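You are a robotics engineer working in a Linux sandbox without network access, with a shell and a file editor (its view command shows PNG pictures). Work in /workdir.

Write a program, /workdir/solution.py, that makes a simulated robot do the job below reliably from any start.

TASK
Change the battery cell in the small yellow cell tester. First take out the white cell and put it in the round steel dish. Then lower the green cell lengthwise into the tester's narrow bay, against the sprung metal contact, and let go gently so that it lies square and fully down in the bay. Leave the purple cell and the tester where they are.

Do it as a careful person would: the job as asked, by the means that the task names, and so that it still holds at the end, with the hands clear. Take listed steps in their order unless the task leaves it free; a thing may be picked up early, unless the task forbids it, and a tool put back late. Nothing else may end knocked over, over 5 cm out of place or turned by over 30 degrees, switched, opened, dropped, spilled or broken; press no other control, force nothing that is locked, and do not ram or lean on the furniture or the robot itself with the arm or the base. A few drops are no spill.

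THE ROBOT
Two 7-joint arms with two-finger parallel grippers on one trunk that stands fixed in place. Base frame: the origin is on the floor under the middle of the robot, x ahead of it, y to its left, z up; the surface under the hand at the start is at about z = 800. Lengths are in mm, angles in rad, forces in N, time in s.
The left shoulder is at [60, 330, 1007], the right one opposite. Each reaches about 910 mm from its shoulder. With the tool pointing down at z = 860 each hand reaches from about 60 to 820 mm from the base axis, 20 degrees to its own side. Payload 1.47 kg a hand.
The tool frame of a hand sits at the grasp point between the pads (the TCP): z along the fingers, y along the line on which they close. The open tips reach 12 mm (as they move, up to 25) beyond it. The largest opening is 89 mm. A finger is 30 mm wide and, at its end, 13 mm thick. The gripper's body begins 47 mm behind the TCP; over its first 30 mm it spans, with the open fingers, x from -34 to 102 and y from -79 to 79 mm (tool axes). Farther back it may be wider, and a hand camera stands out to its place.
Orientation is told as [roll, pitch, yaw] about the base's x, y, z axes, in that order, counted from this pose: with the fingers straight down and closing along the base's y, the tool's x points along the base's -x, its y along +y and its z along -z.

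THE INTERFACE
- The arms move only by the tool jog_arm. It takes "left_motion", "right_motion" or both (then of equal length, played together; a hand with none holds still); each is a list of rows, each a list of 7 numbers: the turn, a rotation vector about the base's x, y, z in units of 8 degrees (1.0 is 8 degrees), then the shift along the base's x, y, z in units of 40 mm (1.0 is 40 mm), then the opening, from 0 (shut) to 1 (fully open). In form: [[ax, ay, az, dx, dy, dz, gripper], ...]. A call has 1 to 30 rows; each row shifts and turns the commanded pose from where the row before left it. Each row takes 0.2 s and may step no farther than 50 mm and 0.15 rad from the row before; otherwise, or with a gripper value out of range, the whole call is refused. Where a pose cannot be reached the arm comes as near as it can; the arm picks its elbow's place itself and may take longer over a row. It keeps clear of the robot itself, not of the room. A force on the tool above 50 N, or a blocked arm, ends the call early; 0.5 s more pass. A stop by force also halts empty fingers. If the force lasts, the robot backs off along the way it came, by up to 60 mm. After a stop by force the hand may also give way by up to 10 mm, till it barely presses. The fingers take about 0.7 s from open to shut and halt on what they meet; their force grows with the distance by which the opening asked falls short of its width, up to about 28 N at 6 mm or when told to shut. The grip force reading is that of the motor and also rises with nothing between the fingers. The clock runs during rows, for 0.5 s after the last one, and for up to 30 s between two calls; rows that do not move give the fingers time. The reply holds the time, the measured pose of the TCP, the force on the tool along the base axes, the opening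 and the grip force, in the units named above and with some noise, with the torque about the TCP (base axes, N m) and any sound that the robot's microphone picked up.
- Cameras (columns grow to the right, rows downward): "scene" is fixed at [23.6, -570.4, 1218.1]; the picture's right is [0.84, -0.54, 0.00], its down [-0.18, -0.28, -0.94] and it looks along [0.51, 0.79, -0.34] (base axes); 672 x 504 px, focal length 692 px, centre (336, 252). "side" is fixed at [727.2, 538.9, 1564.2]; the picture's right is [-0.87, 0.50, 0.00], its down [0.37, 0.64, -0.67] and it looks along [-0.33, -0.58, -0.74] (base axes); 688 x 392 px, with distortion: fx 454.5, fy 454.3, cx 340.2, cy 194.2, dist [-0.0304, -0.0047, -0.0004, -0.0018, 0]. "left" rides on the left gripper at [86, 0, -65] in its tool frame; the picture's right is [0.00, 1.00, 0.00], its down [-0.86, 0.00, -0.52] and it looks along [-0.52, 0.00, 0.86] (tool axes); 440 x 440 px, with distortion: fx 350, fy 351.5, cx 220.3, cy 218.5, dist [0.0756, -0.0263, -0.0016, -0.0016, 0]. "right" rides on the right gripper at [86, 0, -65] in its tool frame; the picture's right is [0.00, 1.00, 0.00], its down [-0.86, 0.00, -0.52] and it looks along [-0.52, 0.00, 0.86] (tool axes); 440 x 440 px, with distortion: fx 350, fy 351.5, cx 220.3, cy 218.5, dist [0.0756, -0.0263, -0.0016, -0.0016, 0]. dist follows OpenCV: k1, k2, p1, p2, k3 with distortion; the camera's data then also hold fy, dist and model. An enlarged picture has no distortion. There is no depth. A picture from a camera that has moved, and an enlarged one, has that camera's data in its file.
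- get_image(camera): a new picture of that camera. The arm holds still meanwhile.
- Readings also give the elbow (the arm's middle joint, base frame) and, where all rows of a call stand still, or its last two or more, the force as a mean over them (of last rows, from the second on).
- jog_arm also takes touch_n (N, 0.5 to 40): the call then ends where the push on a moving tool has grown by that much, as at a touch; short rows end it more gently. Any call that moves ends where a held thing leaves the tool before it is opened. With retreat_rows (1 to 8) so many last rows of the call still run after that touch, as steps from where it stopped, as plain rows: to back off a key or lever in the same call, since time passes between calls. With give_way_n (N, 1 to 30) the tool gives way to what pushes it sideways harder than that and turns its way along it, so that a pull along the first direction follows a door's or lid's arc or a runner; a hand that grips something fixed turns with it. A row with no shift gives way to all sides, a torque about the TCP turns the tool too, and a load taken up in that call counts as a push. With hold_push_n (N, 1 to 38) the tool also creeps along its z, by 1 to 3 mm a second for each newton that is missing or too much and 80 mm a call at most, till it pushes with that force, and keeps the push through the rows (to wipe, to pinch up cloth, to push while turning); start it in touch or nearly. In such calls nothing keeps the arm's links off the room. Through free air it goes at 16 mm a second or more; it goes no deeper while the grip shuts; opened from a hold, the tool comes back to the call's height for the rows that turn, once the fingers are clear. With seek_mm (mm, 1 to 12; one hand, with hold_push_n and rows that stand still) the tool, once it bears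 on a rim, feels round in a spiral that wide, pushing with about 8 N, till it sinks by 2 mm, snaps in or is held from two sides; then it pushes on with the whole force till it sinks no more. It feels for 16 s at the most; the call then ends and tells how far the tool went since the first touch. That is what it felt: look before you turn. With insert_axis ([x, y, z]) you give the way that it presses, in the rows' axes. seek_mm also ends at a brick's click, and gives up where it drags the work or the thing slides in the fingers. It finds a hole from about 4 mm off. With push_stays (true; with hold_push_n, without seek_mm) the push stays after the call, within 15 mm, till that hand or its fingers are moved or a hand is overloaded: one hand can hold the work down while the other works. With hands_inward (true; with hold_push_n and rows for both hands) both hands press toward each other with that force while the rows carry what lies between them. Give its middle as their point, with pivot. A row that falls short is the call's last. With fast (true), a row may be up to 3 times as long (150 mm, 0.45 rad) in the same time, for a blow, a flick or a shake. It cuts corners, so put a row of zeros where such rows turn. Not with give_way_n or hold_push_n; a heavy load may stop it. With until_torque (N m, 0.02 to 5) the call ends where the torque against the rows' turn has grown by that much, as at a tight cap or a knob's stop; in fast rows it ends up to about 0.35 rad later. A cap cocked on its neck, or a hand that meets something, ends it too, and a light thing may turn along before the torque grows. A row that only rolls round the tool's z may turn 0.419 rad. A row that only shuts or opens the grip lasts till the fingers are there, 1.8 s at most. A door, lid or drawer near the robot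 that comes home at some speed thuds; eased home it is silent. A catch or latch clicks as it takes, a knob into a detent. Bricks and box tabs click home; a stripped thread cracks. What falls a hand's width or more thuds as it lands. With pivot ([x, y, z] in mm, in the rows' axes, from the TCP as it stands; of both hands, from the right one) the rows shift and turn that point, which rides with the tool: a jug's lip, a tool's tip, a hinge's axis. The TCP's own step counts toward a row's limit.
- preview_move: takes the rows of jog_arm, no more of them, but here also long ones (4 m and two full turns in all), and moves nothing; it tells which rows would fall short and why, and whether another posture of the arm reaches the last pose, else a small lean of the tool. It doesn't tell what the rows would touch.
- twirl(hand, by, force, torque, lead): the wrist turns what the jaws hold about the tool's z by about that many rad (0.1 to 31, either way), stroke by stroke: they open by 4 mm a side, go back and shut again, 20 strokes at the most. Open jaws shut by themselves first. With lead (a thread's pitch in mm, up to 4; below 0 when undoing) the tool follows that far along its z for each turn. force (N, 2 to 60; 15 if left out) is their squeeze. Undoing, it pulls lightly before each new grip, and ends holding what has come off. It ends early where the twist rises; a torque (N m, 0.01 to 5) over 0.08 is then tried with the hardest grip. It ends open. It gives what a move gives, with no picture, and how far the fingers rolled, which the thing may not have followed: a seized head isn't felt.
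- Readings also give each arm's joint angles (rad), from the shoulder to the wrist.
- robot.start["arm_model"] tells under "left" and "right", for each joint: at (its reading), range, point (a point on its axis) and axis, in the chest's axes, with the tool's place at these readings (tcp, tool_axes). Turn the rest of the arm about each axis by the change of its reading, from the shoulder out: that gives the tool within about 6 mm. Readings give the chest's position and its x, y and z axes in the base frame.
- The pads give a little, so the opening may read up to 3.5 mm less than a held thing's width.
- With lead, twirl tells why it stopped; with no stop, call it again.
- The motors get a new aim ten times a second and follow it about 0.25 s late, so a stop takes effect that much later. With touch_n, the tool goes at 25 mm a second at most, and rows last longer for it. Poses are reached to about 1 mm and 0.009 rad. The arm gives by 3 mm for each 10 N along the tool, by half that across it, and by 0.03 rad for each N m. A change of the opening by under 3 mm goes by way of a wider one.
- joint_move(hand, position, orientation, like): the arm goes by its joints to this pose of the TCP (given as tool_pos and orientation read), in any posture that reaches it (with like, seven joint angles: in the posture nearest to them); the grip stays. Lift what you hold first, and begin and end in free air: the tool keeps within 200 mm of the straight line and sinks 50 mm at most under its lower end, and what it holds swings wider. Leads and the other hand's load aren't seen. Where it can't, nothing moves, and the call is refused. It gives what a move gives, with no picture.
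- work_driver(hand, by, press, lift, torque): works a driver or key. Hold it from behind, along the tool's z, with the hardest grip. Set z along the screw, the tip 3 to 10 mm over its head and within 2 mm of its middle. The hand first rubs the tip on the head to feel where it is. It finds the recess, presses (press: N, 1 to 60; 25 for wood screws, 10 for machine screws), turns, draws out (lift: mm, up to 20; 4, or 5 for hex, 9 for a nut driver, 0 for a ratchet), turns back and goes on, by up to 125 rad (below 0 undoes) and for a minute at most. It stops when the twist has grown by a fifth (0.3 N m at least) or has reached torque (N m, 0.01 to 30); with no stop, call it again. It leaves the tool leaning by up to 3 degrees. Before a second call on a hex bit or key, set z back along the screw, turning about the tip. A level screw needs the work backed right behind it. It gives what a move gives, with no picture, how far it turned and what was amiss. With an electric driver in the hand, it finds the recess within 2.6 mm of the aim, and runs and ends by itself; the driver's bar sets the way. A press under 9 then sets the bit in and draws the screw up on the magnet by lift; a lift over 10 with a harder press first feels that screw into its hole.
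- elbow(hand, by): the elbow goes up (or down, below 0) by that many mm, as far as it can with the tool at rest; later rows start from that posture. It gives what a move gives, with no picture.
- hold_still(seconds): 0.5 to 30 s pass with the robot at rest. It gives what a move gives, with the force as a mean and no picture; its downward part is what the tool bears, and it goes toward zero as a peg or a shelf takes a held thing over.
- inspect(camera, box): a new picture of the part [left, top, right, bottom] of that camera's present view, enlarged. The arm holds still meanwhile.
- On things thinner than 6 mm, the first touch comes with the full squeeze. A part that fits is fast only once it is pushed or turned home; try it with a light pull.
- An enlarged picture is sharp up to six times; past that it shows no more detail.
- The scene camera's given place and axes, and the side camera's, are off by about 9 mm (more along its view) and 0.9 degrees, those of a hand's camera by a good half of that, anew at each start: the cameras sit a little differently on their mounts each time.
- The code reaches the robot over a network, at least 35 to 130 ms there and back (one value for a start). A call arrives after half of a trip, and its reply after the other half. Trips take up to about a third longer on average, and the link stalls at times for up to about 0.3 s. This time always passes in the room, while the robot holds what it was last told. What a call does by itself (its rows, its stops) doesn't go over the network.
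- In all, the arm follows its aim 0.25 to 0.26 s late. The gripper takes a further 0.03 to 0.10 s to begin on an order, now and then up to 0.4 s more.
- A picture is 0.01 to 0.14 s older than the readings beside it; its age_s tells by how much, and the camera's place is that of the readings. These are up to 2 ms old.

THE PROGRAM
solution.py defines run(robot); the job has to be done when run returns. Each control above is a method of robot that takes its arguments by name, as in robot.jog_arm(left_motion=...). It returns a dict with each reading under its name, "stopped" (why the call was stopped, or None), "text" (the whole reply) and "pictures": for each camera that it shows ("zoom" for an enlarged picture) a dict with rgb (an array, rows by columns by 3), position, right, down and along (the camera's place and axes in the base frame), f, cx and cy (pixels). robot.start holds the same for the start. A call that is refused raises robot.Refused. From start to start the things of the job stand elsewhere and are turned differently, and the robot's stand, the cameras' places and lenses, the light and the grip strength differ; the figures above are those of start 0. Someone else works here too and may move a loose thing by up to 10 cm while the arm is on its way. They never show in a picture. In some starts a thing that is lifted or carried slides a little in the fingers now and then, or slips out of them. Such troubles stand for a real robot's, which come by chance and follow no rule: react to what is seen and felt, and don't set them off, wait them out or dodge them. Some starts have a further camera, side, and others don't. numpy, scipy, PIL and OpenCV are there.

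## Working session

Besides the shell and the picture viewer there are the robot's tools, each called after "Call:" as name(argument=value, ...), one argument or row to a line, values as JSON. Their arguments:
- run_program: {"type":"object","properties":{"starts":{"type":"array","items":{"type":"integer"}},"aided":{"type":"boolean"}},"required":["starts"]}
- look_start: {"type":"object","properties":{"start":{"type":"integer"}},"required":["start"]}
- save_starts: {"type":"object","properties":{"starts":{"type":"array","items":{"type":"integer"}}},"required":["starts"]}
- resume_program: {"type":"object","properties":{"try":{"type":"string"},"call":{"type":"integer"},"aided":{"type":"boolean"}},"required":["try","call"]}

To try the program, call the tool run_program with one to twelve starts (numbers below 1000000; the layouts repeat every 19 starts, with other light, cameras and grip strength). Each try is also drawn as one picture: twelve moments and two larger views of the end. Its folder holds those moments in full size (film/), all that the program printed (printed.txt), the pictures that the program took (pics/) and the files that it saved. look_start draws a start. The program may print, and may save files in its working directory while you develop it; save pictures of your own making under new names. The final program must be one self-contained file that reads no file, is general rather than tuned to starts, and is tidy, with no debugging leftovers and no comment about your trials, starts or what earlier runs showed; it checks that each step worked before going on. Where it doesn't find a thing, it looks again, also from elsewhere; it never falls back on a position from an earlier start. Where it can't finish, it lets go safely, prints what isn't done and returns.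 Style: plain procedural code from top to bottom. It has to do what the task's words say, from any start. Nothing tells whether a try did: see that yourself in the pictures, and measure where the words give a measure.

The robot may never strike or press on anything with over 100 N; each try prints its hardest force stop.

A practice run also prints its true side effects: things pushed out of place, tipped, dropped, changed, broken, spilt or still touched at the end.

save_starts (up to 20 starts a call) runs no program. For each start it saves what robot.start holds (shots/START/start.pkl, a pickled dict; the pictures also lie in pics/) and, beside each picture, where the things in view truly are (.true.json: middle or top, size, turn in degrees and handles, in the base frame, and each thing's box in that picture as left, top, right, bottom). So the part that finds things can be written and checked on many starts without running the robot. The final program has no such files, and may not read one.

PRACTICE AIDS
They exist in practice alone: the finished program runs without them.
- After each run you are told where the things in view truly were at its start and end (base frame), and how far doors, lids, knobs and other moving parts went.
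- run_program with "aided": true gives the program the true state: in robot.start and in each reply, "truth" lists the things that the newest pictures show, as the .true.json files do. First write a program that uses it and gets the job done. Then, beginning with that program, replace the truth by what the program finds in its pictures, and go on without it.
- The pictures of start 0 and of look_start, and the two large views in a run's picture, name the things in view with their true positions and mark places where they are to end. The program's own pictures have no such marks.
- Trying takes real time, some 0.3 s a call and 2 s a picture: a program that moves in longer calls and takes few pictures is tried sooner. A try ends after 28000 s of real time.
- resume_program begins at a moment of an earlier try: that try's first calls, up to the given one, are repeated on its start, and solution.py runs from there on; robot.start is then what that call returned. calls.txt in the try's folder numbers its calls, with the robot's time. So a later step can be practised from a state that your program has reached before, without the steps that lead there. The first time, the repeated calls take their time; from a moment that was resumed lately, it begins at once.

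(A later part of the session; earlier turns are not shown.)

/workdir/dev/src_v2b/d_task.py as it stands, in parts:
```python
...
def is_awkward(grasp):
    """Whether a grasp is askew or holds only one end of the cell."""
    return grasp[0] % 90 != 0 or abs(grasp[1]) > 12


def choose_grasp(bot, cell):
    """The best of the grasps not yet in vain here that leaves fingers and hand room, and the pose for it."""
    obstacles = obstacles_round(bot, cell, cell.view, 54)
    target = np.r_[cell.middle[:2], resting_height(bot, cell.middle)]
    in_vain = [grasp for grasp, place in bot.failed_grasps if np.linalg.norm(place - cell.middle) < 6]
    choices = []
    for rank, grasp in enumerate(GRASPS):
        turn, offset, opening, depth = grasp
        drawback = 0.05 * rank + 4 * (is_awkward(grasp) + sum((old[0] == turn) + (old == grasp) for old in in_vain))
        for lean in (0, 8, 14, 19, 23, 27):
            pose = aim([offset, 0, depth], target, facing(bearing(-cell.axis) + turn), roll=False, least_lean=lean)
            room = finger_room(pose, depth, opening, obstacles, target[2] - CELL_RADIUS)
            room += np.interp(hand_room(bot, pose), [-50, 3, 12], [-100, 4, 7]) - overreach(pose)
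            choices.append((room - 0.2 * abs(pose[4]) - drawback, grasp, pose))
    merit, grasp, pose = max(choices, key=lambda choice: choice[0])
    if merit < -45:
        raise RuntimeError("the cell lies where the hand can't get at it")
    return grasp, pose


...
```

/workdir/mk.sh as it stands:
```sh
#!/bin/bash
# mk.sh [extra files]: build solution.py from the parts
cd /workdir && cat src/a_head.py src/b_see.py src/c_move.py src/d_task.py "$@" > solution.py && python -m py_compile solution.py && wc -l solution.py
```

```bash
cd /workdir && cat dev/t15.py && ls -d runs/* 2>/dev/null | tail -5; ls; cat dev/mock.py | head -60
```

```text
exec(open('/workdir/dev/off2.py').read())
import sys
ims=[]
for run in sys.argv[1:]:
  for run in runs(run):
    L=load(run); last=None
    for i,e in enumerate(L[:-2]):
        if e['tag']!='examine' or L[i+2]['tag']!='look_closely': continue
        bot=mkbot(e); ov=mk(e,bot); above=mk(L[i+1],bot)
        for kind in (WHITE,GREEN):
            t=L[i+1]['truth'].get(NAMES[kind.name])
            if t and np.linalg.norm(np.array(t['centre'])-e['target'])<10: break
        else: continue
        c=np.array(t['centre'],float)
        if last is not None and np.linalg.norm(c-last)<2: continue
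        last=c
        bot.overview=ov; bot.tall_things=map_tall_things(bot,ov,e['target'])
        cell=SimpleNamespace(middle=c,axis=heading(t['yaw']),view=above)
        try: g,pose=choose_grasp(bot,cell)
        except RuntimeError as x: print(run,i,c,x); continue
        ob=obstacles_round(bot,cell,above,54)
        way = heading(pose[5])
        offsets = obstacles_round(bot, cell, bot.overview, 130) - cell.middle
        ahead = offsets[np.abs(offsets @ np.cross(UP, way)) < (50 if g[2]>40 else 14)/2+19] @ way
        rn = [side * np.min(side * ahead[side * ahead > 14], initial=130) / 2 for side in (-1, 1)]
        rel=(c-from_tester(bot.tester,CASE_MIDDLE))[:2]
        print(run,i,kind.name,rel.round(),t['yaw'],g,pose[3:].round(),'hand',round(hand_room(bot,pose)),'finger',round(finger_room(pose,g[3],g[2],ob,0),1),round(finger_room(pose,g[3],g[2],ob,resting_height(bot,c)-7.05),1),'run',np.round(rn))
        if g[1]:
            im=u8(ov); dots(im,ov,(offsets+c)[::3]); ims.append((f'{run} {i}',im)); im=u8(above); dots(im,above,ob[::2]); ims.append((f'{run} {i}',im))
if ims: tile(ims,6,260)
runs/029_start9
runs/030_start2
runs/030_start4
runs/030_start5
runs/030_start6
__pycache__
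dev
mk.sh
mont.py
pics
runs
shots
solution.py
src
start0
tr.py
"""Smoke test: a kinematic stand-in for the robot that checks row limits; its pictures are bare wood."""
import pickle,os,sys,numpy as np
from scipy.spatial.transform import Rotation as Ro
class Mock:
    class Refused(Exception): pass
    def __init__(s):
        s.start=pickle.load(open('/workdir/shots/0/start.pkl','rb')); s.p=np.array(s.start['left_tool_pos']); s.R=Ro.identity(); s.w=89; s.t=0
    def rep(s): return dict(left_tool_pos=s.p.tolist(),left_orientation=s.R.as_euler('xyz').tolist(),left_gripper_width=s.w,left_ft_force=[0,0,0],stopped=None,time_s=s.t)
    def jog_arm(s,left_motion=None,right_motion=None,**k):
        import json; json.dumps([left_motion,right_motion,k])
        assert 1<=len(left_motion or right_motion)<=30
        for r in left_motion or []:
            r=np.array(r); assert np.linalg.norm(r[:3])*8<8.59 and np.linalg.norm(r[3:6])*40<=50 and 0<=r[6]<=1,r
            s.p=s.p+40*r[3:6]; s.R=Ro.from_rotvec(r[:3]*8,degrees=True)*s.R; s.w=89*r[6]; s.t+=.2
        return s.rep()
    def joint_move(s,hand,position,orientation,like): s.p=np.array(position); s.R=Ro.from_euler('xyz',orientation); return s.rep()
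    def inspect(s,camera,box):
        k=440/(box[2]-box[0]); assert min(box)>=0 and max(box)<=440
        return dict(pictures=dict(zoom=dict(rgb=np.full((440,440,3),(180,150,120),np.uint8),f=350*k,cx=(220-box[0])*k,cy=(220-box[1])*k)))
os.chdir('/tmp'); G={'__name__':'sol'}; exec(open('/workdir/solution.py').read(),G); G['run'](Mock())
```

```bash
cd /workdir && ./mk.sh && python dev/t15.py '030*' '029*' > /tmp/before.txt 2>&1; python - <<'E'
import re
p='/workdir/src/d_task.py'
s=open(p).read()
old="""        drawback = 0.05 * rank + 4 * (is_awkward(grasp) + sum((old[0] == turn) + (old == grasp) for old in in_vain))
"""
new="""        failures = sum((old[0] == turn) + (old == grasp) for old in in_vain)
        drawback = 0.05 * rank + 4 * (is_awkward(grasp) + failures) + 6 * (turn % 90 != 0)
"""
assert old in s
open(p,'w').write(s.replace(old,new))
E
./mk.sh && python dev/t15.py '030*' '029*' > /tmp/after.txt 2>&1; diff /tmp/before.txt /tmp/after.txt; wc -l /tmp/after.txt
```

```text
996 solution.py
997 solution.py
10c10
< 030_start5 19 white [152. -16.] -95.0 (255, -6, 60, 20.0) [  0. -27. 340.] hand 2 finger -2.0 -8.7 run [-13.   7.]
---
> 030_start5 19 white [152. -16.] -95.0 (270, -6, 60, 20.0) [  0. -27.  -5.] hand -4 finger -0.5 -7.1 run [-17.   7.]
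36 /tmp/after.txt
```

```bash
cd /workdir && awk 'length>120{print FILENAME": "FNR": "length}' solution.py; grep -nE "truth|open\(|pickle|print\(|trial|start[0-9]|debug|TODO" solution.py; python -m pyflakes solution.py 2>&1 | head; python - <<'E'
import ast,re
src=open('/workdir/solution.py').read()
t=ast.parse(src)
names=[]
for n in t.body:
    if isinstance(n,ast.FunctionDef): names.append(n.name)
    elif isinstance(n,ast.Assign):
        for x in n.targets:
            names+= [e.id for e in ast.walk(x) if isinstance(e,ast.Name)]
    elif isinstance(n,(ast.Import,ast.ImportFrom)):
        names+=[a.asname or a.name for a in n.names]
for n in names:
    if len(re.findall(r'\b'+n+r'\b',src))<2: print('unused',n)
# unused locals
for f in t.body:
    if isinstance(f,ast.FunctionDef):
        st={e.id for e in ast.walk(f) if isinstance(e,ast.Name) and isinstance(e.ctx,ast.Store)}|{a.arg for a in f.args.args}
        ld={e.id for e in ast.walk(f) if isinstance(e,ast.Name) and isinstance(e.ctx,ast.Load)}
        u=st-ld-{'_'}
        if u: print(f.name,u)
E
python dev/mock.py; cp -r src dev/src_v2c; cp solution.py dev/clean_v2.py
```

```text
174:def footprint(view, pixels, height):
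188:        middle, length, width, _ = footprint(view, pixels, bot.bench + DECK)
219:            middle, length, width, angle = footprint(view, pixels, height)
340:    display = to_tester(bot.tester, footprint(view, pixels, bot.bench + DECK)[0]) - DISPLAY_MIDDLE
341:    dish = footprint(view, pixels, bot.bench + DISH_RIM)[0] - bot.dish
354:            height = resting_height(bot, footprint(view, pixels, on_deck)[0])
355:            middle, length, width, angle = footprint(view, pixels, height)
991:        print("Done: the white cell is in the dish and the green cell is seated in the bay.")
993:        print(f"Not done: {'; '.join(to_do)} ({trouble}).")
997:        print(f"Not done: take the hand clear ({trouble}).")
python3.13: No module named pyflakes
Not done: put the white cell in the dish; seat the green cell in the tester's bay (the tester wasn't found).
```

Call:
run_program(
  starts=[124,125,126,127,128,129,130,131,132,133],
)

```text
start 124: the program ran to its end; ended at 203 s after 99 calls; force stops 0; side effects: none; picture: runs/031_start124/film.png
truly, at the start (base frame, mm): white battery cell middle [739.0, 171.0, 823.0], turned -90.0 degrees; dish top [560.0, -14.0, 814.0], turned -173.0 degrees; green battery cell middle [605.0, 137.0, 807.0], turned 170.0 degrees; tester bay top [719.0, 171.0, 816.0], turned -90.0 degrees; steel parts dish middle [560.0, -14.0, 821.0], turned -173.0 degrees; kitchen scale tare button middle [564.0, 385.0, 819.0], slid to -0.0 (shut 0.0, open 2.0); grey resin ball cup middle [670.0, 270.0, 806.0], turned -90.0 degrees; cell tester key middle [688.0, 142.0, 818.0], slid to -0.0 (shut 0.0, open 2.0); lab beaker middle [760.0, -95.0, 847.0], turned -90.0 degrees; sprung contact middle [719.0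, 195.0, 824.0], slid to -0.0 (shut 0.0, open 5.0); purple battery cell middle [709.0, 50.0, 807.0], turned -90.0 degrees; cell tester middle [710.0, 170.0, 814.0], turned -90.0 degrees; kitchen scale middle [650.0, 440.0, 809.0], turned -90.0 degrees; white resin ball cup middle [750.0, 280.0, 806.0], turned -90.0 degrees
truly, at the end (base frame, mm): white battery cell middle [559.0, -14.0, 821.0], turned -90.0 degrees; dish top [560.0, -14.0, 814.0], turned -173.0 degrees; green battery cell middle [719.0, 170.0, 823.0], turned -90.0 degrees; tester bay top [719.0, 171.0, 816.0], turned -90.0 degrees; steel parts dish middle [560.0, -14.0, 821.0], turned -173.0 degrees; cell tester key middle [688.0, 142.0, 818.0], slid to -0.0 (shut 0.0, open 2.0); purple battery cell middle [709.0, 50.0, 807.0], turned -90.0 degrees; cell tester middle [710.0, 170.0, 814.0], turned -90.0 degrees; sprung contact middle [719.0, 197.0, 824.0], slid to 2.4 (shut 0.0, open 5.0); lab beaker middle [760.0, -95.0, 847.0], turned -90.0 degrees; grey resin ball cup middle [670.0, 270.0, 806.0], turned -90.0 degrees; ultrasonic bath start key middle [868.0, 40.0, 867.0], slid to -0.0 (shut 0.0, open 2.0); kitchen scale tare button middle [564.0, 385.0, 819.0], slid to -0.0 (shut 0.0, open 2.0); white resin ball cup middle [750.0, 280.0, 806.0], turned -90.0 degrees
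truly, parts that move: kitchen scale tare button slides from 0 (shut) to 2 (open) mm: -0 at the start, -0 to -0 on the way, -0 at the end; cell tester key slides from 0 (shut) to 2 (open) mm: -0 at the start, -0 to -0 on the way, -0 at the end; sprung contact slides from 0 (shut) to 5 (open) mm: -0 at the start, -0 to 2.5 on the way, 2.4 at the end; ultrasonic bath start key slides from 0 (shut) to 2 (open) mm: -0 at the start, -0 to -0 on the way, -0 at the end; curing time dial turns from 0 (shut) to 180 (open) degrees: 0 at the start, 0 to 0 on the way, 0 at the end; curing box start key slides from 0 (shut) to 2 (open) mm: -0 at the start, -0 to -0 on the way, -0 at the end; curing box lid turns from 0 (shut) to 100 (open) degrees: -0 at the start, -0 to -0 on the way, -0 at the end; ultrasonic bath lid turns from 0 (shut) to 105 (open) degrees: 105 at the start, 105 to 105 on the way, 105 at the end
Done: the white cell is in the dish and the green cell is seated in the bay.

start 125: the program ran to its end; ended at 210 s after 107 calls; force stops 0; side effects: none; picture: runs/031_start125/film.png
truly, at the start (base frame, mm): white battery cell middle [689.0, 121.0, 823.0], turned -90.0 degrees; dish top [314.0, -83.0, 814.0], turned 145.0 degrees; green battery cell middle [477.0, 71.0, 807.0], turned -166.0 degrees; tester bay top [669.0, 121.0, 816.0], turned -90.0 degrees; steel parts dish middle [314.0, -83.0, 821.0], turned 145.0 degrees; kitchen scale tare button middle [514.0, 335.0, 819.0], slid to -0.0 (shut 0.0, open 2.0); grey resin ball cup middle [620.0, 220.0, 806.0], turned -90.0 degrees; kitchen scale middle [600.0, 390.0, 809.0], turned -90.0 degrees; sprung contact middle [669.0, 145.0, 824.0], slid to -0.0 (shut 0.0, open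 5.0); cell tester key middle [638.0, 92.0, 818.0], slid to -0.0 (shut 0.0, open 2.0); cell tester middle [660.0, 120.0, 814.0], turned -90.0 degrees; purple battery cell middle [659.0, 0.0, 807.0], turned -90.0 degrees; lab beaker middle [710.0, -145.0, 847.0], turned -90.0 degrees; white resin ball cup middle [700.0, 230.0, 806.0], turned -90.0 degrees
truly, at the end (base frame, mm): white battery cell middle [316.0, -83.0, 821.0], turned -90.0 degrees; dish top [314.0, -83.0, 814.0], turned 145.0 degrees; green battery cell middle [668.0, 121.0, 823.0], turned -90.0 degrees; tester bay top [668.0, 122.0, 816.0], turned -90.0 degrees; cell tester key middle [637.0, 93.0, 818.0], slid to -0.0 (shut 0.0, open 2.0); purple battery cell middle [659.0, 0.0, 807.0], turned -90.0 degrees; cell tester middle [659.0, 121.0, 814.0], turned -90.0 degrees; sprung contact middle [668.0, 148.0, 824.0], slid to 2.4 (shut 0.0, open 5.0); steel parts dish middle [314.0, -83.0, 821.0], turned 145.0 degrees; grey resin ball cup middle [620.0, 220.0, 806.0], turned -90.0 degrees; lab beaker middle [710.0, -145.0, 847.0], turned -90.0 degrees; kitchen scale tare button middle [514.0, 335.0, 819.0], slid to -0.0 (shut 0.0, open 2.0); ultrasonic bath start key middle [818.0, -10.0, 867.0], slid to -0.0 (shut 0.0, open 2.0); white resin ball cup middle [700.0, 230.0, 806.0], turned -90.0 degrees; curing time dial middle [772.0, 265.0, 826.0], turned to 0.0 degrees (shut 0.0, open 180.0)
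truly, parts that move: kitchen scale tare button slides from 0 (shut) to 2 (open) mm: -0 at the start, -0 to -0 on the way, -0 at the end; sprung contact slides from 0 (shut) to 5 (open) mm: -0 at the start, -0 to 2.5 on the way, 2.4 at the end; cell tester key slides from 0 (shut) to 2 (open) mm: -0 at the start, -0 to -0 on the way, -0 at the end; ultrasonic bath start key slides from 0 (shut) to 2 (open) mm: -0 at the start, -0 to -0 on the way, -0 at the end; curing time dial turns from 0 (shut) to 180 (open) degrees: 0 at the start, 0 to 0 on the way, 0 at the end; curing box start key slides from 0 (shut) to 2 (open) mm: -0 at the start, -0 to -0 on the way, -0 at the end; curing box lid turns from 0 (shut) to 100 (open) degrees: -0 at the start, -0 to -0 on the way, -0 at the end; ultrasonic bath lid turns from 0 (shut) to 105 (open) degrees: 105 at the start, 105 to 105 on the way, 105 at the end
Done: the white cell is in the dish and the green cell is seated in the bay.

start 126: the program ran to its end; ended at 220 s after 108 calls; force stops 0; side effects: none; picture: runs/031_start126/film.png
truly, at the start (base frame, mm): white battery cell middle [689.0, 171.0, 823.0], turned -90.0 degrees; dish top [353.0, -103.0, 814.0], turned 70.0 degrees; green battery cell middle [552.0, 81.0, 807.0], turned -8.0 degrees; tester bay top [669.0, 171.0, 816.0], turned -90.0 degrees; steel parts dish middle [353.0, -103.0, 821.0], turned 70.0 degrees; kitchen scale tare button middle [514.0, 385.0, 819.0], slid to -0.0 (shut 0.0, open 2.0); grey resin ball cup middle [620.0, 270.0, 806.0], turned -90.0 degrees; cell tester key middle [638.0, 142.0, 818.0], slid to -0.0 (shut 0.0, open 2.0); sprung contact middle [669.0, 195.0, 824.0], slid to -0.0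 (shut 0.0, open 5.0); cell tester middle [660.0, 170.0, 814.0], turned -90.0 degrees; kitchen scale middle [600.0, 440.0, 809.0], turned -90.0 degrees; white resin ball cup middle [700.0, 280.0, 806.0], turned -90.0 degrees; purple battery cell middle [659.0, 50.0, 807.0], turned -90.0 degrees; lab beaker middle [710.0, -95.0, 847.0], turned -90.0 degrees
truly, at the end (base frame, mm): white battery cell middle [352.0, -103.0, 821.0], turned -90.0 degrees; dish top [353.0, -103.0, 814.0], turned 70.0 degrees; green battery cell middle [668.0, 170.0, 823.0], turned -90.0 degrees; tester bay top [669.0, 171.0, 816.0], turned -90.0 degrees; cell tester key middle [637.0, 142.0, 818.0], slid to -0.0 (shut 0.0, open 2.0); purple battery cell middle [659.0, 50.0, 807.0], turned -90.0 degrees; steel parts dish middle [353.0, -103.0, 821.0], turned 70.0 degrees; cell tester middle [660.0, 170.0, 814.0], turned -90.0 degrees; sprung contact middle [669.0, 197.0, 824.0], slid to 2.4 (shut 0.0, open 5.0); lab beaker middle [710.0, -95.0, 847.0], turned -90.0 degrees; grey resin ball cup middle [620.0, 270.0, 806.0], turned -90.0 degrees; ultrasonic bath start key middle [818.0, 40.0, 867.0], slid to -0.0 (shut 0.0, open 2.0); white resin ball cup middle [700.0, 280.0, 806.0], turned -90.0 degrees; kitchen scale tare button middle [514.0, 385.0, 819.0], slid to -0.0 (shut 0.0, open 2.0)
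truly, parts that move: kitchen scale tare button slides from 0 (shut) to 2 (open) mm: -0 at the start, -0 to -0 on the way, -0 at the end; cell tester key slides from 0 (shut) to 2 (open) mm: -0 at the start, -0 to -0 on the way, -0 at the end; sprung contact slides from 0 (shut) to 5 (open) mm: -0 at the start, -0 to 2.5 on the way, 2.4 at the end; ultrasonic bath start key slides from 0 (shut) to 2 (open) mm: -0 at the start, -0 to -0 on the way, -0 at the end; curing time dial turns from 0 (shut) to 180 (open) degrees: 0 at the start, 0 to 0 on the way, 0 at the end; curing box start key slides from 0 (shut) to 2 (open) mm: -0 at the start, -0 to -0 on the way, -0 at the end; curing box lid turns from 0 (shut) to 100 (open) degrees: -0 at the start, -0 to -0 on the way, -0 at the end
Done: the white cell is in the dish and the green cell is seated in the bay.

start 127: the program ran to its end; ended at 217 s after 100 calls; force stops 0; side effects: none; picture: runs/031_start127/film.png
truly, at the start (base frame, mm): white battery cell middle [739.0, 221.0, 823.0], turned -90.0 degrees; dish top [558.0, -56.0, 814.0], turned 114.0 degrees; green battery cell middle [543.0, 142.0, 807.0], turned 87.0 degrees; tester bay top [719.0, 221.0, 816.0], turned -90.0 degrees; steel parts dish middle [558.0, -56.0, 821.0], turned 114.0 degrees
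truly, at the end (base frame, mm): white battery cell middle [559.0, -57.0, 821.0], turned -90.0 degrees; dish top [558.0, -56.0, 814.0], turned 114.0 degrees; green battery cell middle [720.0, 220.0, 823.0], turned -90.0 degrees; tester bay top [719.0, 221.0, 816.0], turned -90.0 degrees; steel parts dish middle [558.0, -56.0, 821.0], turned 114.0 degrees; purple battery cell middle [709.0, 100.0, 807.0], turned -90.0 degrees; cell tester key middle [688.0, 192.0, 818.0], slid to -0.0 (shut 0.0, open 2.0); lab beaker middle [760.0, -45.0, 847.0], turned -90.0 degrees; cell tester middle [710.0, 220.0, 814.0], turned -90.0 degrees; sprung contact middle [719.0, 248.0, 824.0], slid to 2.4 (shut 0.0, open 5.0); grey resin ball cup middle [670.0, 320.0, 806.0], turned -90.0 degrees; ultrasonic bath start key middle [868.0, 90.0, 867.0], slid to -0.0 (shut 0.0, open 2.0)
truly, parts that move: cell tester key slides from 0 (shut) to 2 (open) mm: -0 at the start, -0 to -0 on the way, -0 at the end; sprung contact slides from 0 (shut) to 5 (open) mm: -0 at the start, -0 to 2.5 on the way, 2.4 at the end; ultrasonic bath start key slides from 0 (shut) to 2 (open) mm: -0 at the start, -0 to -0 on the way, -0 at the end; curing time dial turns from 0 (shut) to 180 (open) degrees: 0 at the start, 0 to 0 on the way, 0 at the end; kitchen scale tare button slides from 0 (shut) to 2 (open) mm: -0 at the start, -0 to -0 on the way, -0 at the end; curing box start key slides from 0 (shut) to 2 (open) mm: -0 at the start, -0 to -0 on the way, -0 at the end; curing box lid turns from 0 (shut) to 100 (open) degrees: -0 at the start, -0 to -0 on the way, -0 at the end; ultrasonic bath lid turns from 0 (shut) to 105 (open) degrees: 105 at the start, 105 to 105 on the way, 105 at the end
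Done: the white cell is in the dish and the green cell is seated in the bay.

start 128: the program ran to its end; ended at 263 s after 118 calls; force stops 0; side effects: none; picture: runs/031_start128/film.png
truly, at the start (base frame, mm): white battery cell middle [689.0, 171.0, 823.0], turned -90.0 degrees; dish top [496.0, -34.0, 814.0], turned -89.0 degrees; green battery cell middle [470.0, 82.0, 807.0], turned 163.0 degrees; tester bay top [669.0, 171.0, 816.0], turned -90.0 degrees; steel parts dish middle [496.0, -34.0, 821.0], turned -89.0 degrees; kitchen scale tare button middle [514.0, 385.0, 819.0], slid to -0.0 (shut 0.0, open 2.0); grey resin ball cup middle [620.0, 270.0, 806.0], turned -90.0 degrees; kitchen scale middle [600.0, 440.0, 809.0], turned -90.0 degrees; cell tester key middle [638.0, 142.0, 818.0], slid to -0.0 (shut 0.0, open 2.0); sprung contact middle [669.0, 195.0, 824.0], slid to -0.0 (shut 0.0, open 5.0); purple battery cell middle [659.0, 50.0, 807.0], turned -90.0 degrees; lab beaker middle [710.0, -95.0, 847.0], turned -90.0 degrees; cell tester middle [660.0, 170.0, 814.0], turned -90.0 degrees; white resin ball cup middle [700.0, 280.0, 806.0], turned -90.0 degrees
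truly, at the end (base frame, mm): white battery cell middle [495.0, -36.0, 821.0], turned -90.0 degrees; dish top [496.0, -34.0, 814.0], turned -89.0 degrees; green battery cell middle [669.0, 169.0, 823.0], turned -90.0 degrees; tester bay top [669.0, 170.0, 816.0], turned -90.0 degrees; steel parts dish middle [496.0, -34.0, 821.0], turned -89.0 degrees; cell tester key middle [638.0, 141.0, 818.0], slid to -0.0 (shut 0.0, open 2.0); purple battery cell middle [659.0, 50.0, 807.0], turned -90.0 degrees; cell tester middle [660.0, 169.0, 814.0], turned -90.0 degrees; sprung contact middle [670.0, 197.0, 824.0], slid to 2.4 (shut 0.0, open 5.0); lab beaker middle [710.0, -95.0, 847.0], turned -90.0 degrees; grey resin ball cup middle [620.0, 270.0, 806.0], turned -90.0 degrees; ultrasonic bath start key middle [818.0, 40.0, 867.0], slid to -0.0 (shut 0.0, open 2.0); white resin ball cup middle [700.0, 280.0, 806.0], turned -90.0 degrees; kitchen scale tare button middle [514.0, 385.0, 819.0], slid to -0.0 (shut 0.0, open 2.0)
truly, parts that move: kitchen scale tare button slides from 0 (shut) to 2 (open) mm: -0 at the start, -0 to -0 on the way, -0 at the end; cell tester key slides from 0 (shut) to 2 (open) mm: -0 at the start, -0 to -0 on the way, -0 at the end; sprung contact slides from 0 (shut) to 5 (open) mm: -0 at the start, -0 to 2.5 on the way, 2.4 at the end; ultrasonic bath start key slides from 0 (shut) to 2 (open) mm: -0 at the start, -0 to -0 on the way, -0 at the end; curing time dial turns from 0 (shut) to 180 (open) degrees: 0 at the start, 0 to 0 on the way, 0 at the end; curing box start key slides from 0 (shut) to 2 (open) mm: -0 at the start, -0 to -0 on the way, -0 at the end; curing box lid turns from 0 (shut) to 100 (open) degrees: -0 at the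 start, -0 to -0 on the way, -0 at the end; ultrasonic bath lid turns from 0 (shut) to 105 (open) degrees: 105 at the start, 105 to 105 on the way, 105 at the end
Done: the white cell is in the dish and the green cell is seated in the bay.

start 129: the program ran to its end; ended at 204 s after 101 calls; force stops 0; side effects: none; picture: runs/031_start129/film.png
truly, at the start (base frame, mm): white battery cell middle [689.0, 121.0, 823.0], turned -90.0 degrees; dish top [470.0, -84.0, 814.0], turned 173.0 degrees; green battery cell middle [547.0, 51.0, 807.0], turned 29.0 degrees; tester bay top [669.0, 121.0, 816.0], turned -90.0 degrees; steel parts dish middle [470.0, -84.0, 821.0], turned 173.0 degrees; kitchen scale tare button middle [514.0, 335.0, 819.0], slid to -0.0 (shut 0.0, open 2.0); grey resin ball cup middle [620.0, 220.0, 806.0], turned -90.0 degrees; purple battery cell middle [659.0, 0.0, 807.0], turned -90.0 degrees; kitchen scale middle [600.0, 390.0, 809.0], turned -90.0 degrees; cell tester key middle [638.0, 92.0, 818.0], slid to -0.0 (shut 0.0, open 2.0); sprung contact middle [669.0, 145.0, 824.0], slid to -0.0 (shut 0.0, open 5.0); lab beaker middle [710.0, -145.0, 847.0], turned -90.0 degrees; cell tester middle [660.0, 120.0, 814.0], turned -90.0 degrees; white resin ball cup middle [700.0, 230.0, 806.0], turned -90.0 degrees
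truly, at the end (base frame, mm): white battery cell middle [470.0, -85.0, 821.0], turned -90.0 degrees; dish top [470.0, -84.0, 814.0], turned 173.0 degrees; green battery cell middle [669.0, 121.0, 823.0], turned -90.0 degrees; tester bay top [669.0, 122.0, 816.0], turned -90.0 degrees; steel parts dish middle [470.0, -84.0, 821.0], turned 173.0 degrees; cell tester key middle [638.0, 93.0, 818.0], slid to -0.0 (shut 0.0, open 2.0); purple battery cell middle [659.0, 0.0, 807.0], turned -90.0 degrees; cell tester middle [660.0, 121.0, 814.0], turned -90.0 degrees; sprung contact middle [669.0, 148.0, 824.0], slid to 2.4 (shut 0.0, open 5.0); grey resin ball cup middle [620.0, 220.0, 806.0], turned -90.0 degrees; lab beaker middle [710.0, -145.0, 847.0], turned -90.0 degrees; kitchen scale tare button middle [514.0, 335.0, 819.0], slid to -0.0 (shut 0.0, open 2.0); white resin ball cup middle [700.0, 230.0, 806.0], turned -90.0 degrees; ultrasonic bath start key middle [818.0, -10.0, 867.0], slid to -0.0 (shut 0.0, open 2.0); curing time dial middle [772.0, 265.0, 826.0], turned to 0.0 degrees (shut 0.0, open 180.0)
truly, parts that move: kitchen scale tare button slides from 0 (shut) to 2 (open) mm: -0 at the start, -0 to -0 on the way, -0 at the end; cell tester key slides from 0 (shut) to 2 (open) mm: -0 at the start, -0 to -0 on the way, -0 at the end; sprung contact slides from 0 (shut) to 5 (open) mm: -0 at the start, -0 to 2.5 on the way, 2.4 at the end; ultrasonic bath start key slides from 0 (shut) to 2 (open) mm: -0 at the start, -0 to -0 on the way, -0 at the end; curing time dial turns from 0 (shut) to 180 (open) degrees: 0 at the start, 0 to 0 on the way, 0 at the end; curing box start key slides from 0 (shut) to 2 (open) mm: -0 at the start, -0 to -0 on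 the way, -0 at the end; curing box lid turns from 0 (shut) to 100 (open) degrees: -0 at the start, -0 to -0 on the way, -0 at the end
Done: the white cell is in the dish and the green cell is seated in the bay.

start 130: the program ran to its end; ended at 331 s after 170 calls; force stops 0; side effects: none; picture: runs/031_start130/film.png
truly, at the start (base frame, mm): white battery cell middle [739.0, 121.0, 823.0], turned -90.0 degrees; dish top [523.0, -141.0, 814.0], turned 6.0 degrees; green battery cell middle [561.0, 105.0, 807.0], turned -47.0 degrees; tester bay top [719.0, 121.0, 816.0], turned -90.0 degrees; steel parts dish middle [523.0, -141.0, 821.0], turned 6.0 degrees; lab beaker middle [760.0, -145.0, 847.0], turned -90.0 degrees; purple battery cell middle [709.0, 0.0, 807.0], turned -90.0 degrees; cell tester key middle [688.0, 92.0, 818.0], slid to -0.0 (shut 0.0, open 2.0); kitchen scale tare button middle [564.0, 335.0, 819.0], slid to -0.0 (shut 0.0, open 2.0); cell tester middle [710.0, 120.0, 814.0], turned -90.0 degrees; sprung contact middle [719.0, 145.0, 824.0], slid to -0.0 (shut 0.0, open 5.0)
truly, at the end (base frame, mm): white battery cell middle [525.0, -141.0, 821.0], turned -90.0 degrees; dish top [523.0, -141.0, 814.0], turned 6.0 degrees; green battery cell middle [720.0, 119.0, 823.0], turned -91.0 degrees; tester bay top [720.0, 121.0, 816.0], turned -91.0 degrees; steel parts dish middle [523.0, -141.0, 821.0], turned 6.0 degrees; cell tester key middle [689.0, 92.0, 818.0], slid to -0.0 (shut 0.0, open 2.0); purple battery cell middle [709.0, 0.0, 807.0], turned -90.0 degrees; cell tester middle [711.0, 119.0, 814.0], turned -91.0 degrees; sprung contact middle [721.0, 147.0, 824.0], slid to 2.4 (shut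 0.0, open 5.0); grey resin ball cup middle [670.0, 220.0, 806.0], turned -90.0 degrees; kitchen scale tare button middle [564.0, 335.0, 819.0], slid to -0.0 (shut 0.0, open 2.0); lab beaker middle [760.0, -145.0, 847.0], turned -90.0 degrees; white resin ball cup middle [750.0, 230.0, 806.0], turned -90.0 degrees; ultrasonic bath start key middle [868.0, -10.0, 867.0], slid to -0.0 (shut 0.0, open 2.0)
truly, parts that move: cell tester key slides from 0 (shut) to 2 (open) mm: -0 at the start, -0 to -0 on the way, -0 at the end; kitchen scale tare button slides from 0 (shut) to 2 (open) mm: -0 at the start, -0 to -0 on the way, -0 at the end; sprung contact slides from 0 (shut) to 5 (open) mm: -0 at the start, -0 to 2.5 on the way, 2.4 at the end; ultrasonic bath start key slides from 0 (shut) to 2 (open) mm: -0 at the start, -0 to -0 on the way, -0 at the end; curing time dial turns from 0 (shut) to 180 (open) degrees: 0 at the start, 0 to 0 on the way, 0 at the end; curing box start key slides from 0 (shut) to 2 (open) mm: -0 at the start, -0 to -0 on the way, -0 at the end; curing box lid turns from 0 (shut) to 100 (open) degrees: -0 at the start, -0 to -0 on the way, -0 at the end; ultrasonic bath lid turns from 0 (shut) to 105 (open) degrees: 105 at the start, 105 to 105 on the way, 105 at the end
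Done: the white cell is in the dish and the green cell is seated in the bay.

start 131: the program ran to its end; ended at 300 s after 144 calls; force stops 0; side effects: none; picture: runs/031_start131/film.png
truly, at the start (base frame, mm): white battery cell middle [689.0, 171.0, 823.0], turned -90.0 degrees; dish top [493.0, -61.0, 814.0], turned -17.0 degrees; green battery cell middle [473.0, 68.0, 807.0], turned 32.0 degrees; tester bay top [669.0, 171.0, 816.0], turned -90.0 degrees; steel parts dish middle [493.0, -61.0, 821.0], turned -17.0 degrees; kitchen scale tare button middle [514.0, 385.0, 819.0], slid to -0.0 (shut 0.0, open 2.0); cell tester key middle [638.0, 142.0, 818.0], slid to -0.0 (shut 0.0, open 2.0); lab beaker middle [710.0, -95.0, 847.0], turned -90.0 degrees; grey resin ball cup middle [620.0, 270.0, 806.0], turned -90.0 degrees; sprung contact middle [669.0, 195.0, 824.0], slid to -0.0 (shut 0.0, open 5.0); purple battery cell middle [659.0, 50.0, 807.0], turned -90.0 degrees; cell tester middle [660.0, 170.0, 814.0], turned -90.0 degrees
truly, at the end (base frame, mm): white battery cell middle [494.0, -62.0, 821.0], turned -90.0 degrees; dish top [493.0, -61.0, 814.0], turned -17.0 degrees; green battery cell middle [668.0, 169.0, 823.0], turned -90.0 degrees; tester bay top [670.0, 171.0, 816.0], turned -90.0 degrees; steel parts dish middle [493.0, -61.0, 821.0], turned -17.0 degrees; cell tester key middle [639.0, 141.0, 818.0], slid to -0.0 (shut 0.0, open 2.0); purple battery cell middle [659.0, 50.0, 807.0], turned -90.0 degrees; cell tester middle [661.0, 169.0, 814.0], turned -90.0 degrees; sprung contact middle [670.0, 197.0, 824.0], slid to 2.4 (shut 0.0, open 5.0); lab beaker middle [710.0, -95.0, 847.0], turned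 -90.0 degrees; grey resin ball cup middle [620.0, 270.0, 806.0], turned -90.0 degrees; ultrasonic bath start key middle [818.0, 40.0, 867.0], slid to -0.0 (shut 0.0, open 2.0); white resin ball cup middle [700.0, 280.0, 806.0], turned -90.0 degrees; kitchen scale tare button middle [514.0, 385.0, 819.0], slid to -0.0 (shut 0.0, open 2.0)
truly, parts that move: kitchen scale tare button slides from 0 (shut) to 2 (open) mm: -0 at the start, -0 to -0 on the way, -0 at the end; cell tester key slides from 0 (shut) to 2 (open) mm: -0 at the start, -0 to -0 on the way, -0 at the end; sprung contact slides from 0 (shut) to 5 (open) mm: -0 at the start, -0 to 2.5 on the way, 2.4 at the end; ultrasonic bath start key slides from 0 (shut) to 2 (open) mm: -0 at the start, -0 to -0 on the way, -0 at the end; curing time dial turns from 0 (shut) to 180 (open) degrees: 0 at the start, 0 to 0 on the way, 0 at the end; curing box start key slides from 0 (shut) to 2 (open) mm: -0 at the start, -0 to -0 on the way, -0 at the end
Done: the white cell is in the dish and the green cell is seated in the bay.

start 132: the program ran to its end; ended at 207 s after 101 calls; force stops 0; side effects: none; picture: runs/031_start132/film.png
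truly, at the start (base frame, mm): white battery cell middle [739.0, 222.0, 823.0], turned -90.0 degrees; dish top [377.0, 60.0, 814.0], turned -14.0 degrees; green battery cell middle [642.0, 116.0, 807.0], turned -24.0 degrees; tester bay top [719.0, 222.0, 816.0], turned -90.0 degrees; kitchen scale tare button middle [564.0, 435.0, 819.0], slid to -0.0 (shut 0.0, open 2.0); steel parts dish middle [377.0, 60.0, 821.0], turned -14.0 degrees; grey resin ball cup middle [670.0, 320.0, 806.0], turned -90.0 degrees; lab beaker middle [760.0, -45.0, 847.0], turned -90.0 degrees; kitchen scale middle [650.0, 490.0, 809.0], turned -90.0 degrees; purple battery cell middle [709.0, 100.0, 807.0], turned -90.0 degrees; sprung contact middle [719.0, 245.0, 824.0], slid to -0.0 (shut 0.0, open 5.0); cell tester key middle [688.0, 192.0, 818.0], slid to -0.0 (shut 0.0, open 2.0); cell tester middle [710.0, 220.0, 814.0], turned -90.0 degrees; white resin ball cup middle [750.0, 330.0, 806.0], turned -90.0 degrees; ultrasonic bath start key middle [868.0, 90.0, 867.0], slid to -0.0 (shut 0.0, open 2.0)
truly, at the end (base frame, mm): white battery cell middle [376.0, 60.0, 821.0], turned -90.0 degrees; dish top [377.0, 60.0, 814.0], turned -14.0 degrees; green battery cell middle [719.0, 220.0, 823.0], turned -90.0 degrees; tester bay top [719.0, 222.0, 816.0], turned -90.0 degrees; steel parts dish middle [377.0, 60.0, 821.0], turned -14.0 degrees; purple battery cell middle [709.0, 100.0, 807.0], turned -90.0 degrees; cell tester key middle [688.0, 192.0, 818.0], slid to -0.0 (shut 0.0, open 2.0); lab beaker middle [760.0, -45.0, 847.0], turned -90.0 degrees; cell tester middle [710.0, 220.0, 814.0], turned -90.0 degrees; sprung contact middle [719.0, 248.0, 824.0], slid to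 2.4 (shut 0.0, open 5.0); grey resin ball cup middle [670.0, 320.0, 806.0], turned -90.0 degrees
truly, parts that move: kitchen scale tare button slides from 0 (shut) to 2 (open) mm: -0 at the start, -0 to -0 on the way, -0 at the end; sprung contact slides from 0 (shut) to 5 (open) mm: -0 at the start, -0 to 2.5 on the way, 2.4 at the end; cell tester key slides from 0 (shut) to 2 (open) mm: -0 at the start, -0 to -0 on the way, -0 at the end; ultrasonic bath start key slides from 0 (shut) to 2 (open) mm: -0 at the start, -0 to -0 on the way, -0 at the end; curing time dial turns from 0 (shut) to 180 (open) degrees: 0 at the start, 0 to 0 on the way, 0 at the end; curing box start key slides from 0 (shut) to 2 (open) mm: -0 at the start, -0 to -0 on the way, -0 at the end; curing box lid turns from 0 (shut) to 100 (open) degrees: -0 at the start, -0 to -0 on the way, -0 at the end
Done: the white cell is in the dish and the green cell is seated in the bay.

start 133: the program ran to its end; ended at 236 s after 117 calls; force stops 0; side effects: none; picture: runs/031_start133/film.png
truly, at the start (base frame, mm): white battery cell middle [689.0, 171.0, 823.0], turned -90.0 degrees; dish top [360.0, -51.0, 814.0], turned 128.0 degrees; green battery cell middle [570.0, 121.0, 807.0], turned -24.0 degrees; tester bay top [669.0, 171.0, 816.0], turned -90.0 degrees; steel parts dish middle [360.0, -51.0, 821.0], turned 128.0 degrees; kitchen scale tare button middle [514.0, 385.0, 819.0], slid to -0.0 (shut 0.0, open 2.0); grey resin ball cup middle [620.0, 270.0, 806.0], turned -90.0 degrees; lab beaker middle [710.0, -95.0, 847.0], turned -90.0 degrees; kitchen scale middle [600.0, 440.0, 809.0], turned -90.0 degrees; cell tester key middle [638.0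, 142.0, 818.0], slid to -0.0 (shut 0.0, open 2.0); purple battery cell middle [659.0, 50.0, 807.0], turned -90.0 degrees; sprung contact middle [669.0, 195.0, 824.0], slid to -0.0 (shut 0.0, open 5.0); cell tester middle [660.0, 170.0, 814.0], turned -90.0 degrees; white resin ball cup middle [700.0, 280.0, 806.0], turned -90.0 degrees
truly, at the end (base frame, mm): white battery cell middle [360.0, -53.0, 821.0], turned -90.0 degrees; dish top [360.0, -51.0, 814.0], turned 128.0 degrees; green battery cell middle [669.0, 170.0, 823.0], turned -90.0 degrees; tester bay top [670.0, 172.0, 816.0], turned -90.0 degrees; steel parts dish middle [360.0, -51.0, 821.0], turned 128.0 degrees; cell tester key middle [638.0, 142.0, 818.0], slid to -0.0 (shut 0.0, open 2.0); purple battery cell middle [659.0, 50.0, 807.0], turned -90.0 degrees; cell tester middle [661.0, 170.0, 814.0], turned -90.0 degrees; sprung contact middle [670.0, 198.0, 824.0], slid to 2.4 (shut 0.0, open 5.0); lab beaker middle [710.0, -95.0, 847.0], turned -90.0 degrees; grey resin ball cup middle [620.0, 270.0, 806.0], turned -90.0 degrees; ultrasonic bath start key middle [818.0, 40.0, 867.0], slid to -0.0 (shut 0.0, open 2.0); white resin ball cup middle [700.0, 280.0, 806.0], turned -90.0 degrees; kitchen scale tare button middle [514.0, 385.0, 819.0], slid to -0.0 (shut 0.0, open 2.0)
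truly, parts that move: kitchen scale tare button slides from 0 (shut) to 2 (open) mm: -0 at the start, -0 to -0 on the way, -0 at the end; cell tester key slides from 0 (shut) to 2 (open) mm: -0 at the start, -0 to -0 on the way, -0 at the end; sprung contact slides from 0 (shut) to 5 (open) mm: -0 at the start, -0 to 2.5 on the way, 2.4 at the end; ultrasonic bath start key slides from 0 (shut) to 2 (open) mm: -0 at the start, -0 to -0 on the way, -0 at the end; curing time dial turns from 0 (shut) to 180 (open) degrees: 0 at the start, 0 to 0 on the way, 0 at the end; curing box start key slides from 0 (shut) to 2 (open) mm: -0 at the start, -0 to -0 on the way, -0 at the end; ultrasonic bath lid turns from 0 (shut) to 105 (open) degrees: 105 at the start, 105 to 105 on the way, 105 at the end
Done: the white cell is in the dish and the green cell is seated in the bay.
```

View /workdir/runs/031_start130/film.png

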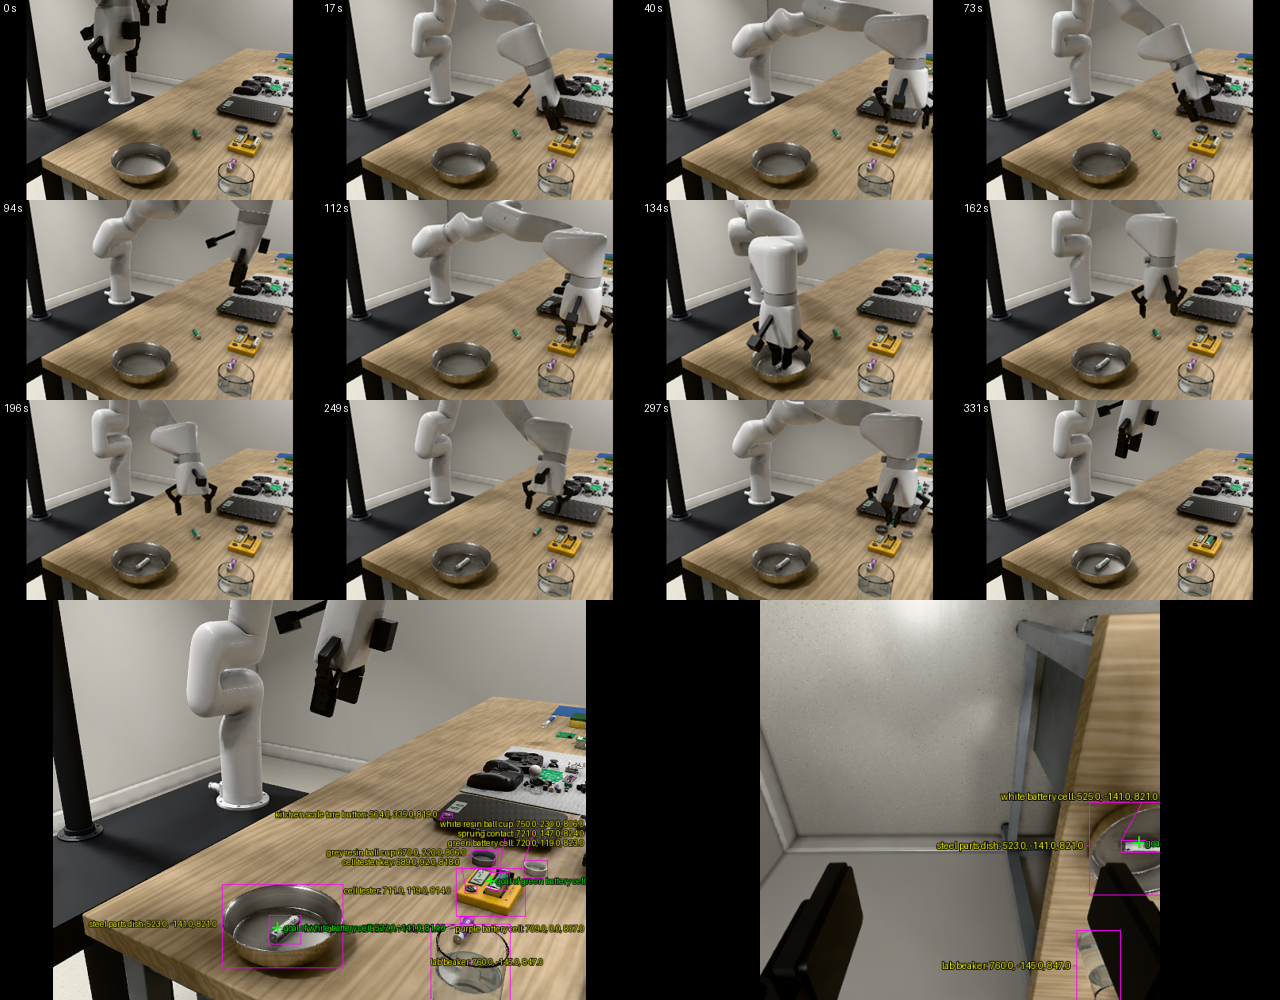

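```bash
cd /workdir && cat dev/zooms.py; for s in 124 125 126 127 128 129 130 131 132 133; do echo "== $s: $(grep -ci 'left the tool' runs/031_start$s/calls.txt) $(ls runs/031_start$s/pics/*.png | wc -l)"; done; head -30 runs/031_start130/calls.txt | cut -c1-200; ls runs/031_start130
```

```text
import sys,glob,json,cv2,numpy as np
run,a,b,cols,size=sys.argv[1],*map(int,sys.argv[2:6])
T={int(l.split()[0]):l.split()[1] for l in open(f'/workdir/runs/{run}/calls.txt')}
out=[]
for f in sorted(glob.glob(f'/workdir/runs/{run}/pics/*_zoom.png')):
    n=int(f.split('/')[-1][:3])
    if a<=n<=b:
        im=cv2.resize(cv2.imread(f),(size,size),interpolation=cv2.INTER_AREA); j=json.load(open(f[:-3]+'json'))
        cv2.putText(im,f"{n} {np.round(j['position']).astype(int).tolist()}",(3,12),0,.4,(0,0,255),1,cv2.LINE_AA); out.append(im)
while len(out)%cols: out.append(np.zeros_like(out[0]))
cv2.imwrite('/workdir/pics/t.png',np.vstack([np.hstack(out[i:i+cols]) for i in range(0,len(out),cols)]))
== 124: 0 32
== 125: 0 35
== 126: 0 35
== 127: 0 32
== 128: 0 35
== 129: 0 32
== 130: 0 49
== 131: 0 41
== 132: 0 32
== 133: 0 37
1 2.6 s jog_arm
2 4.2 s joint_move
3 5.4 s jog_arm
4 5.5 s inspect
5 8.3 s jog_arm
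6 9.8 s jog_arm
7 9.8 s inspect
8 11.2 s jog_arm
9 11.2 s inspect
10 16.5 s jog_arm
11 16.6 s inspect
12 19.6 s jog_arm
13 19.7 s inspect
14 21.9 s jog_arm
15 25.9 s jog_arm
16 31.1 s jog_arm
17 31.2 s inspect
18 33.5 s jog_arm
19 35.2 s jog_arm
20 40.3 s jog_arm
21 40.4 s inspect
22 42.6 s jog_arm
23 44.8 s jog_arm
24 50.7 s jog_arm
25 50.8 s inspect
26 53.5 s jog_arm
27 57.4 s jog_arm
28 63.0 s jog_arm
29 63.1 s inspect
30 65.3 s jog_arm
calls.txt
film
film.png
pics
printed.txt
solution.py
```

```bash
cd /workdir && python dev/zooms.py 031_start130 40 200 8 200 && cp pics/t.png pics/t130.png && python dev/zooms.py 031_start131 40 200 8 200 && cp pics/t.png pics/t131.png && python dev/zooms.py 031_start128 40 200 8 200 && cp pics/t.png pics/t128.png
```

```text
(no output)
```

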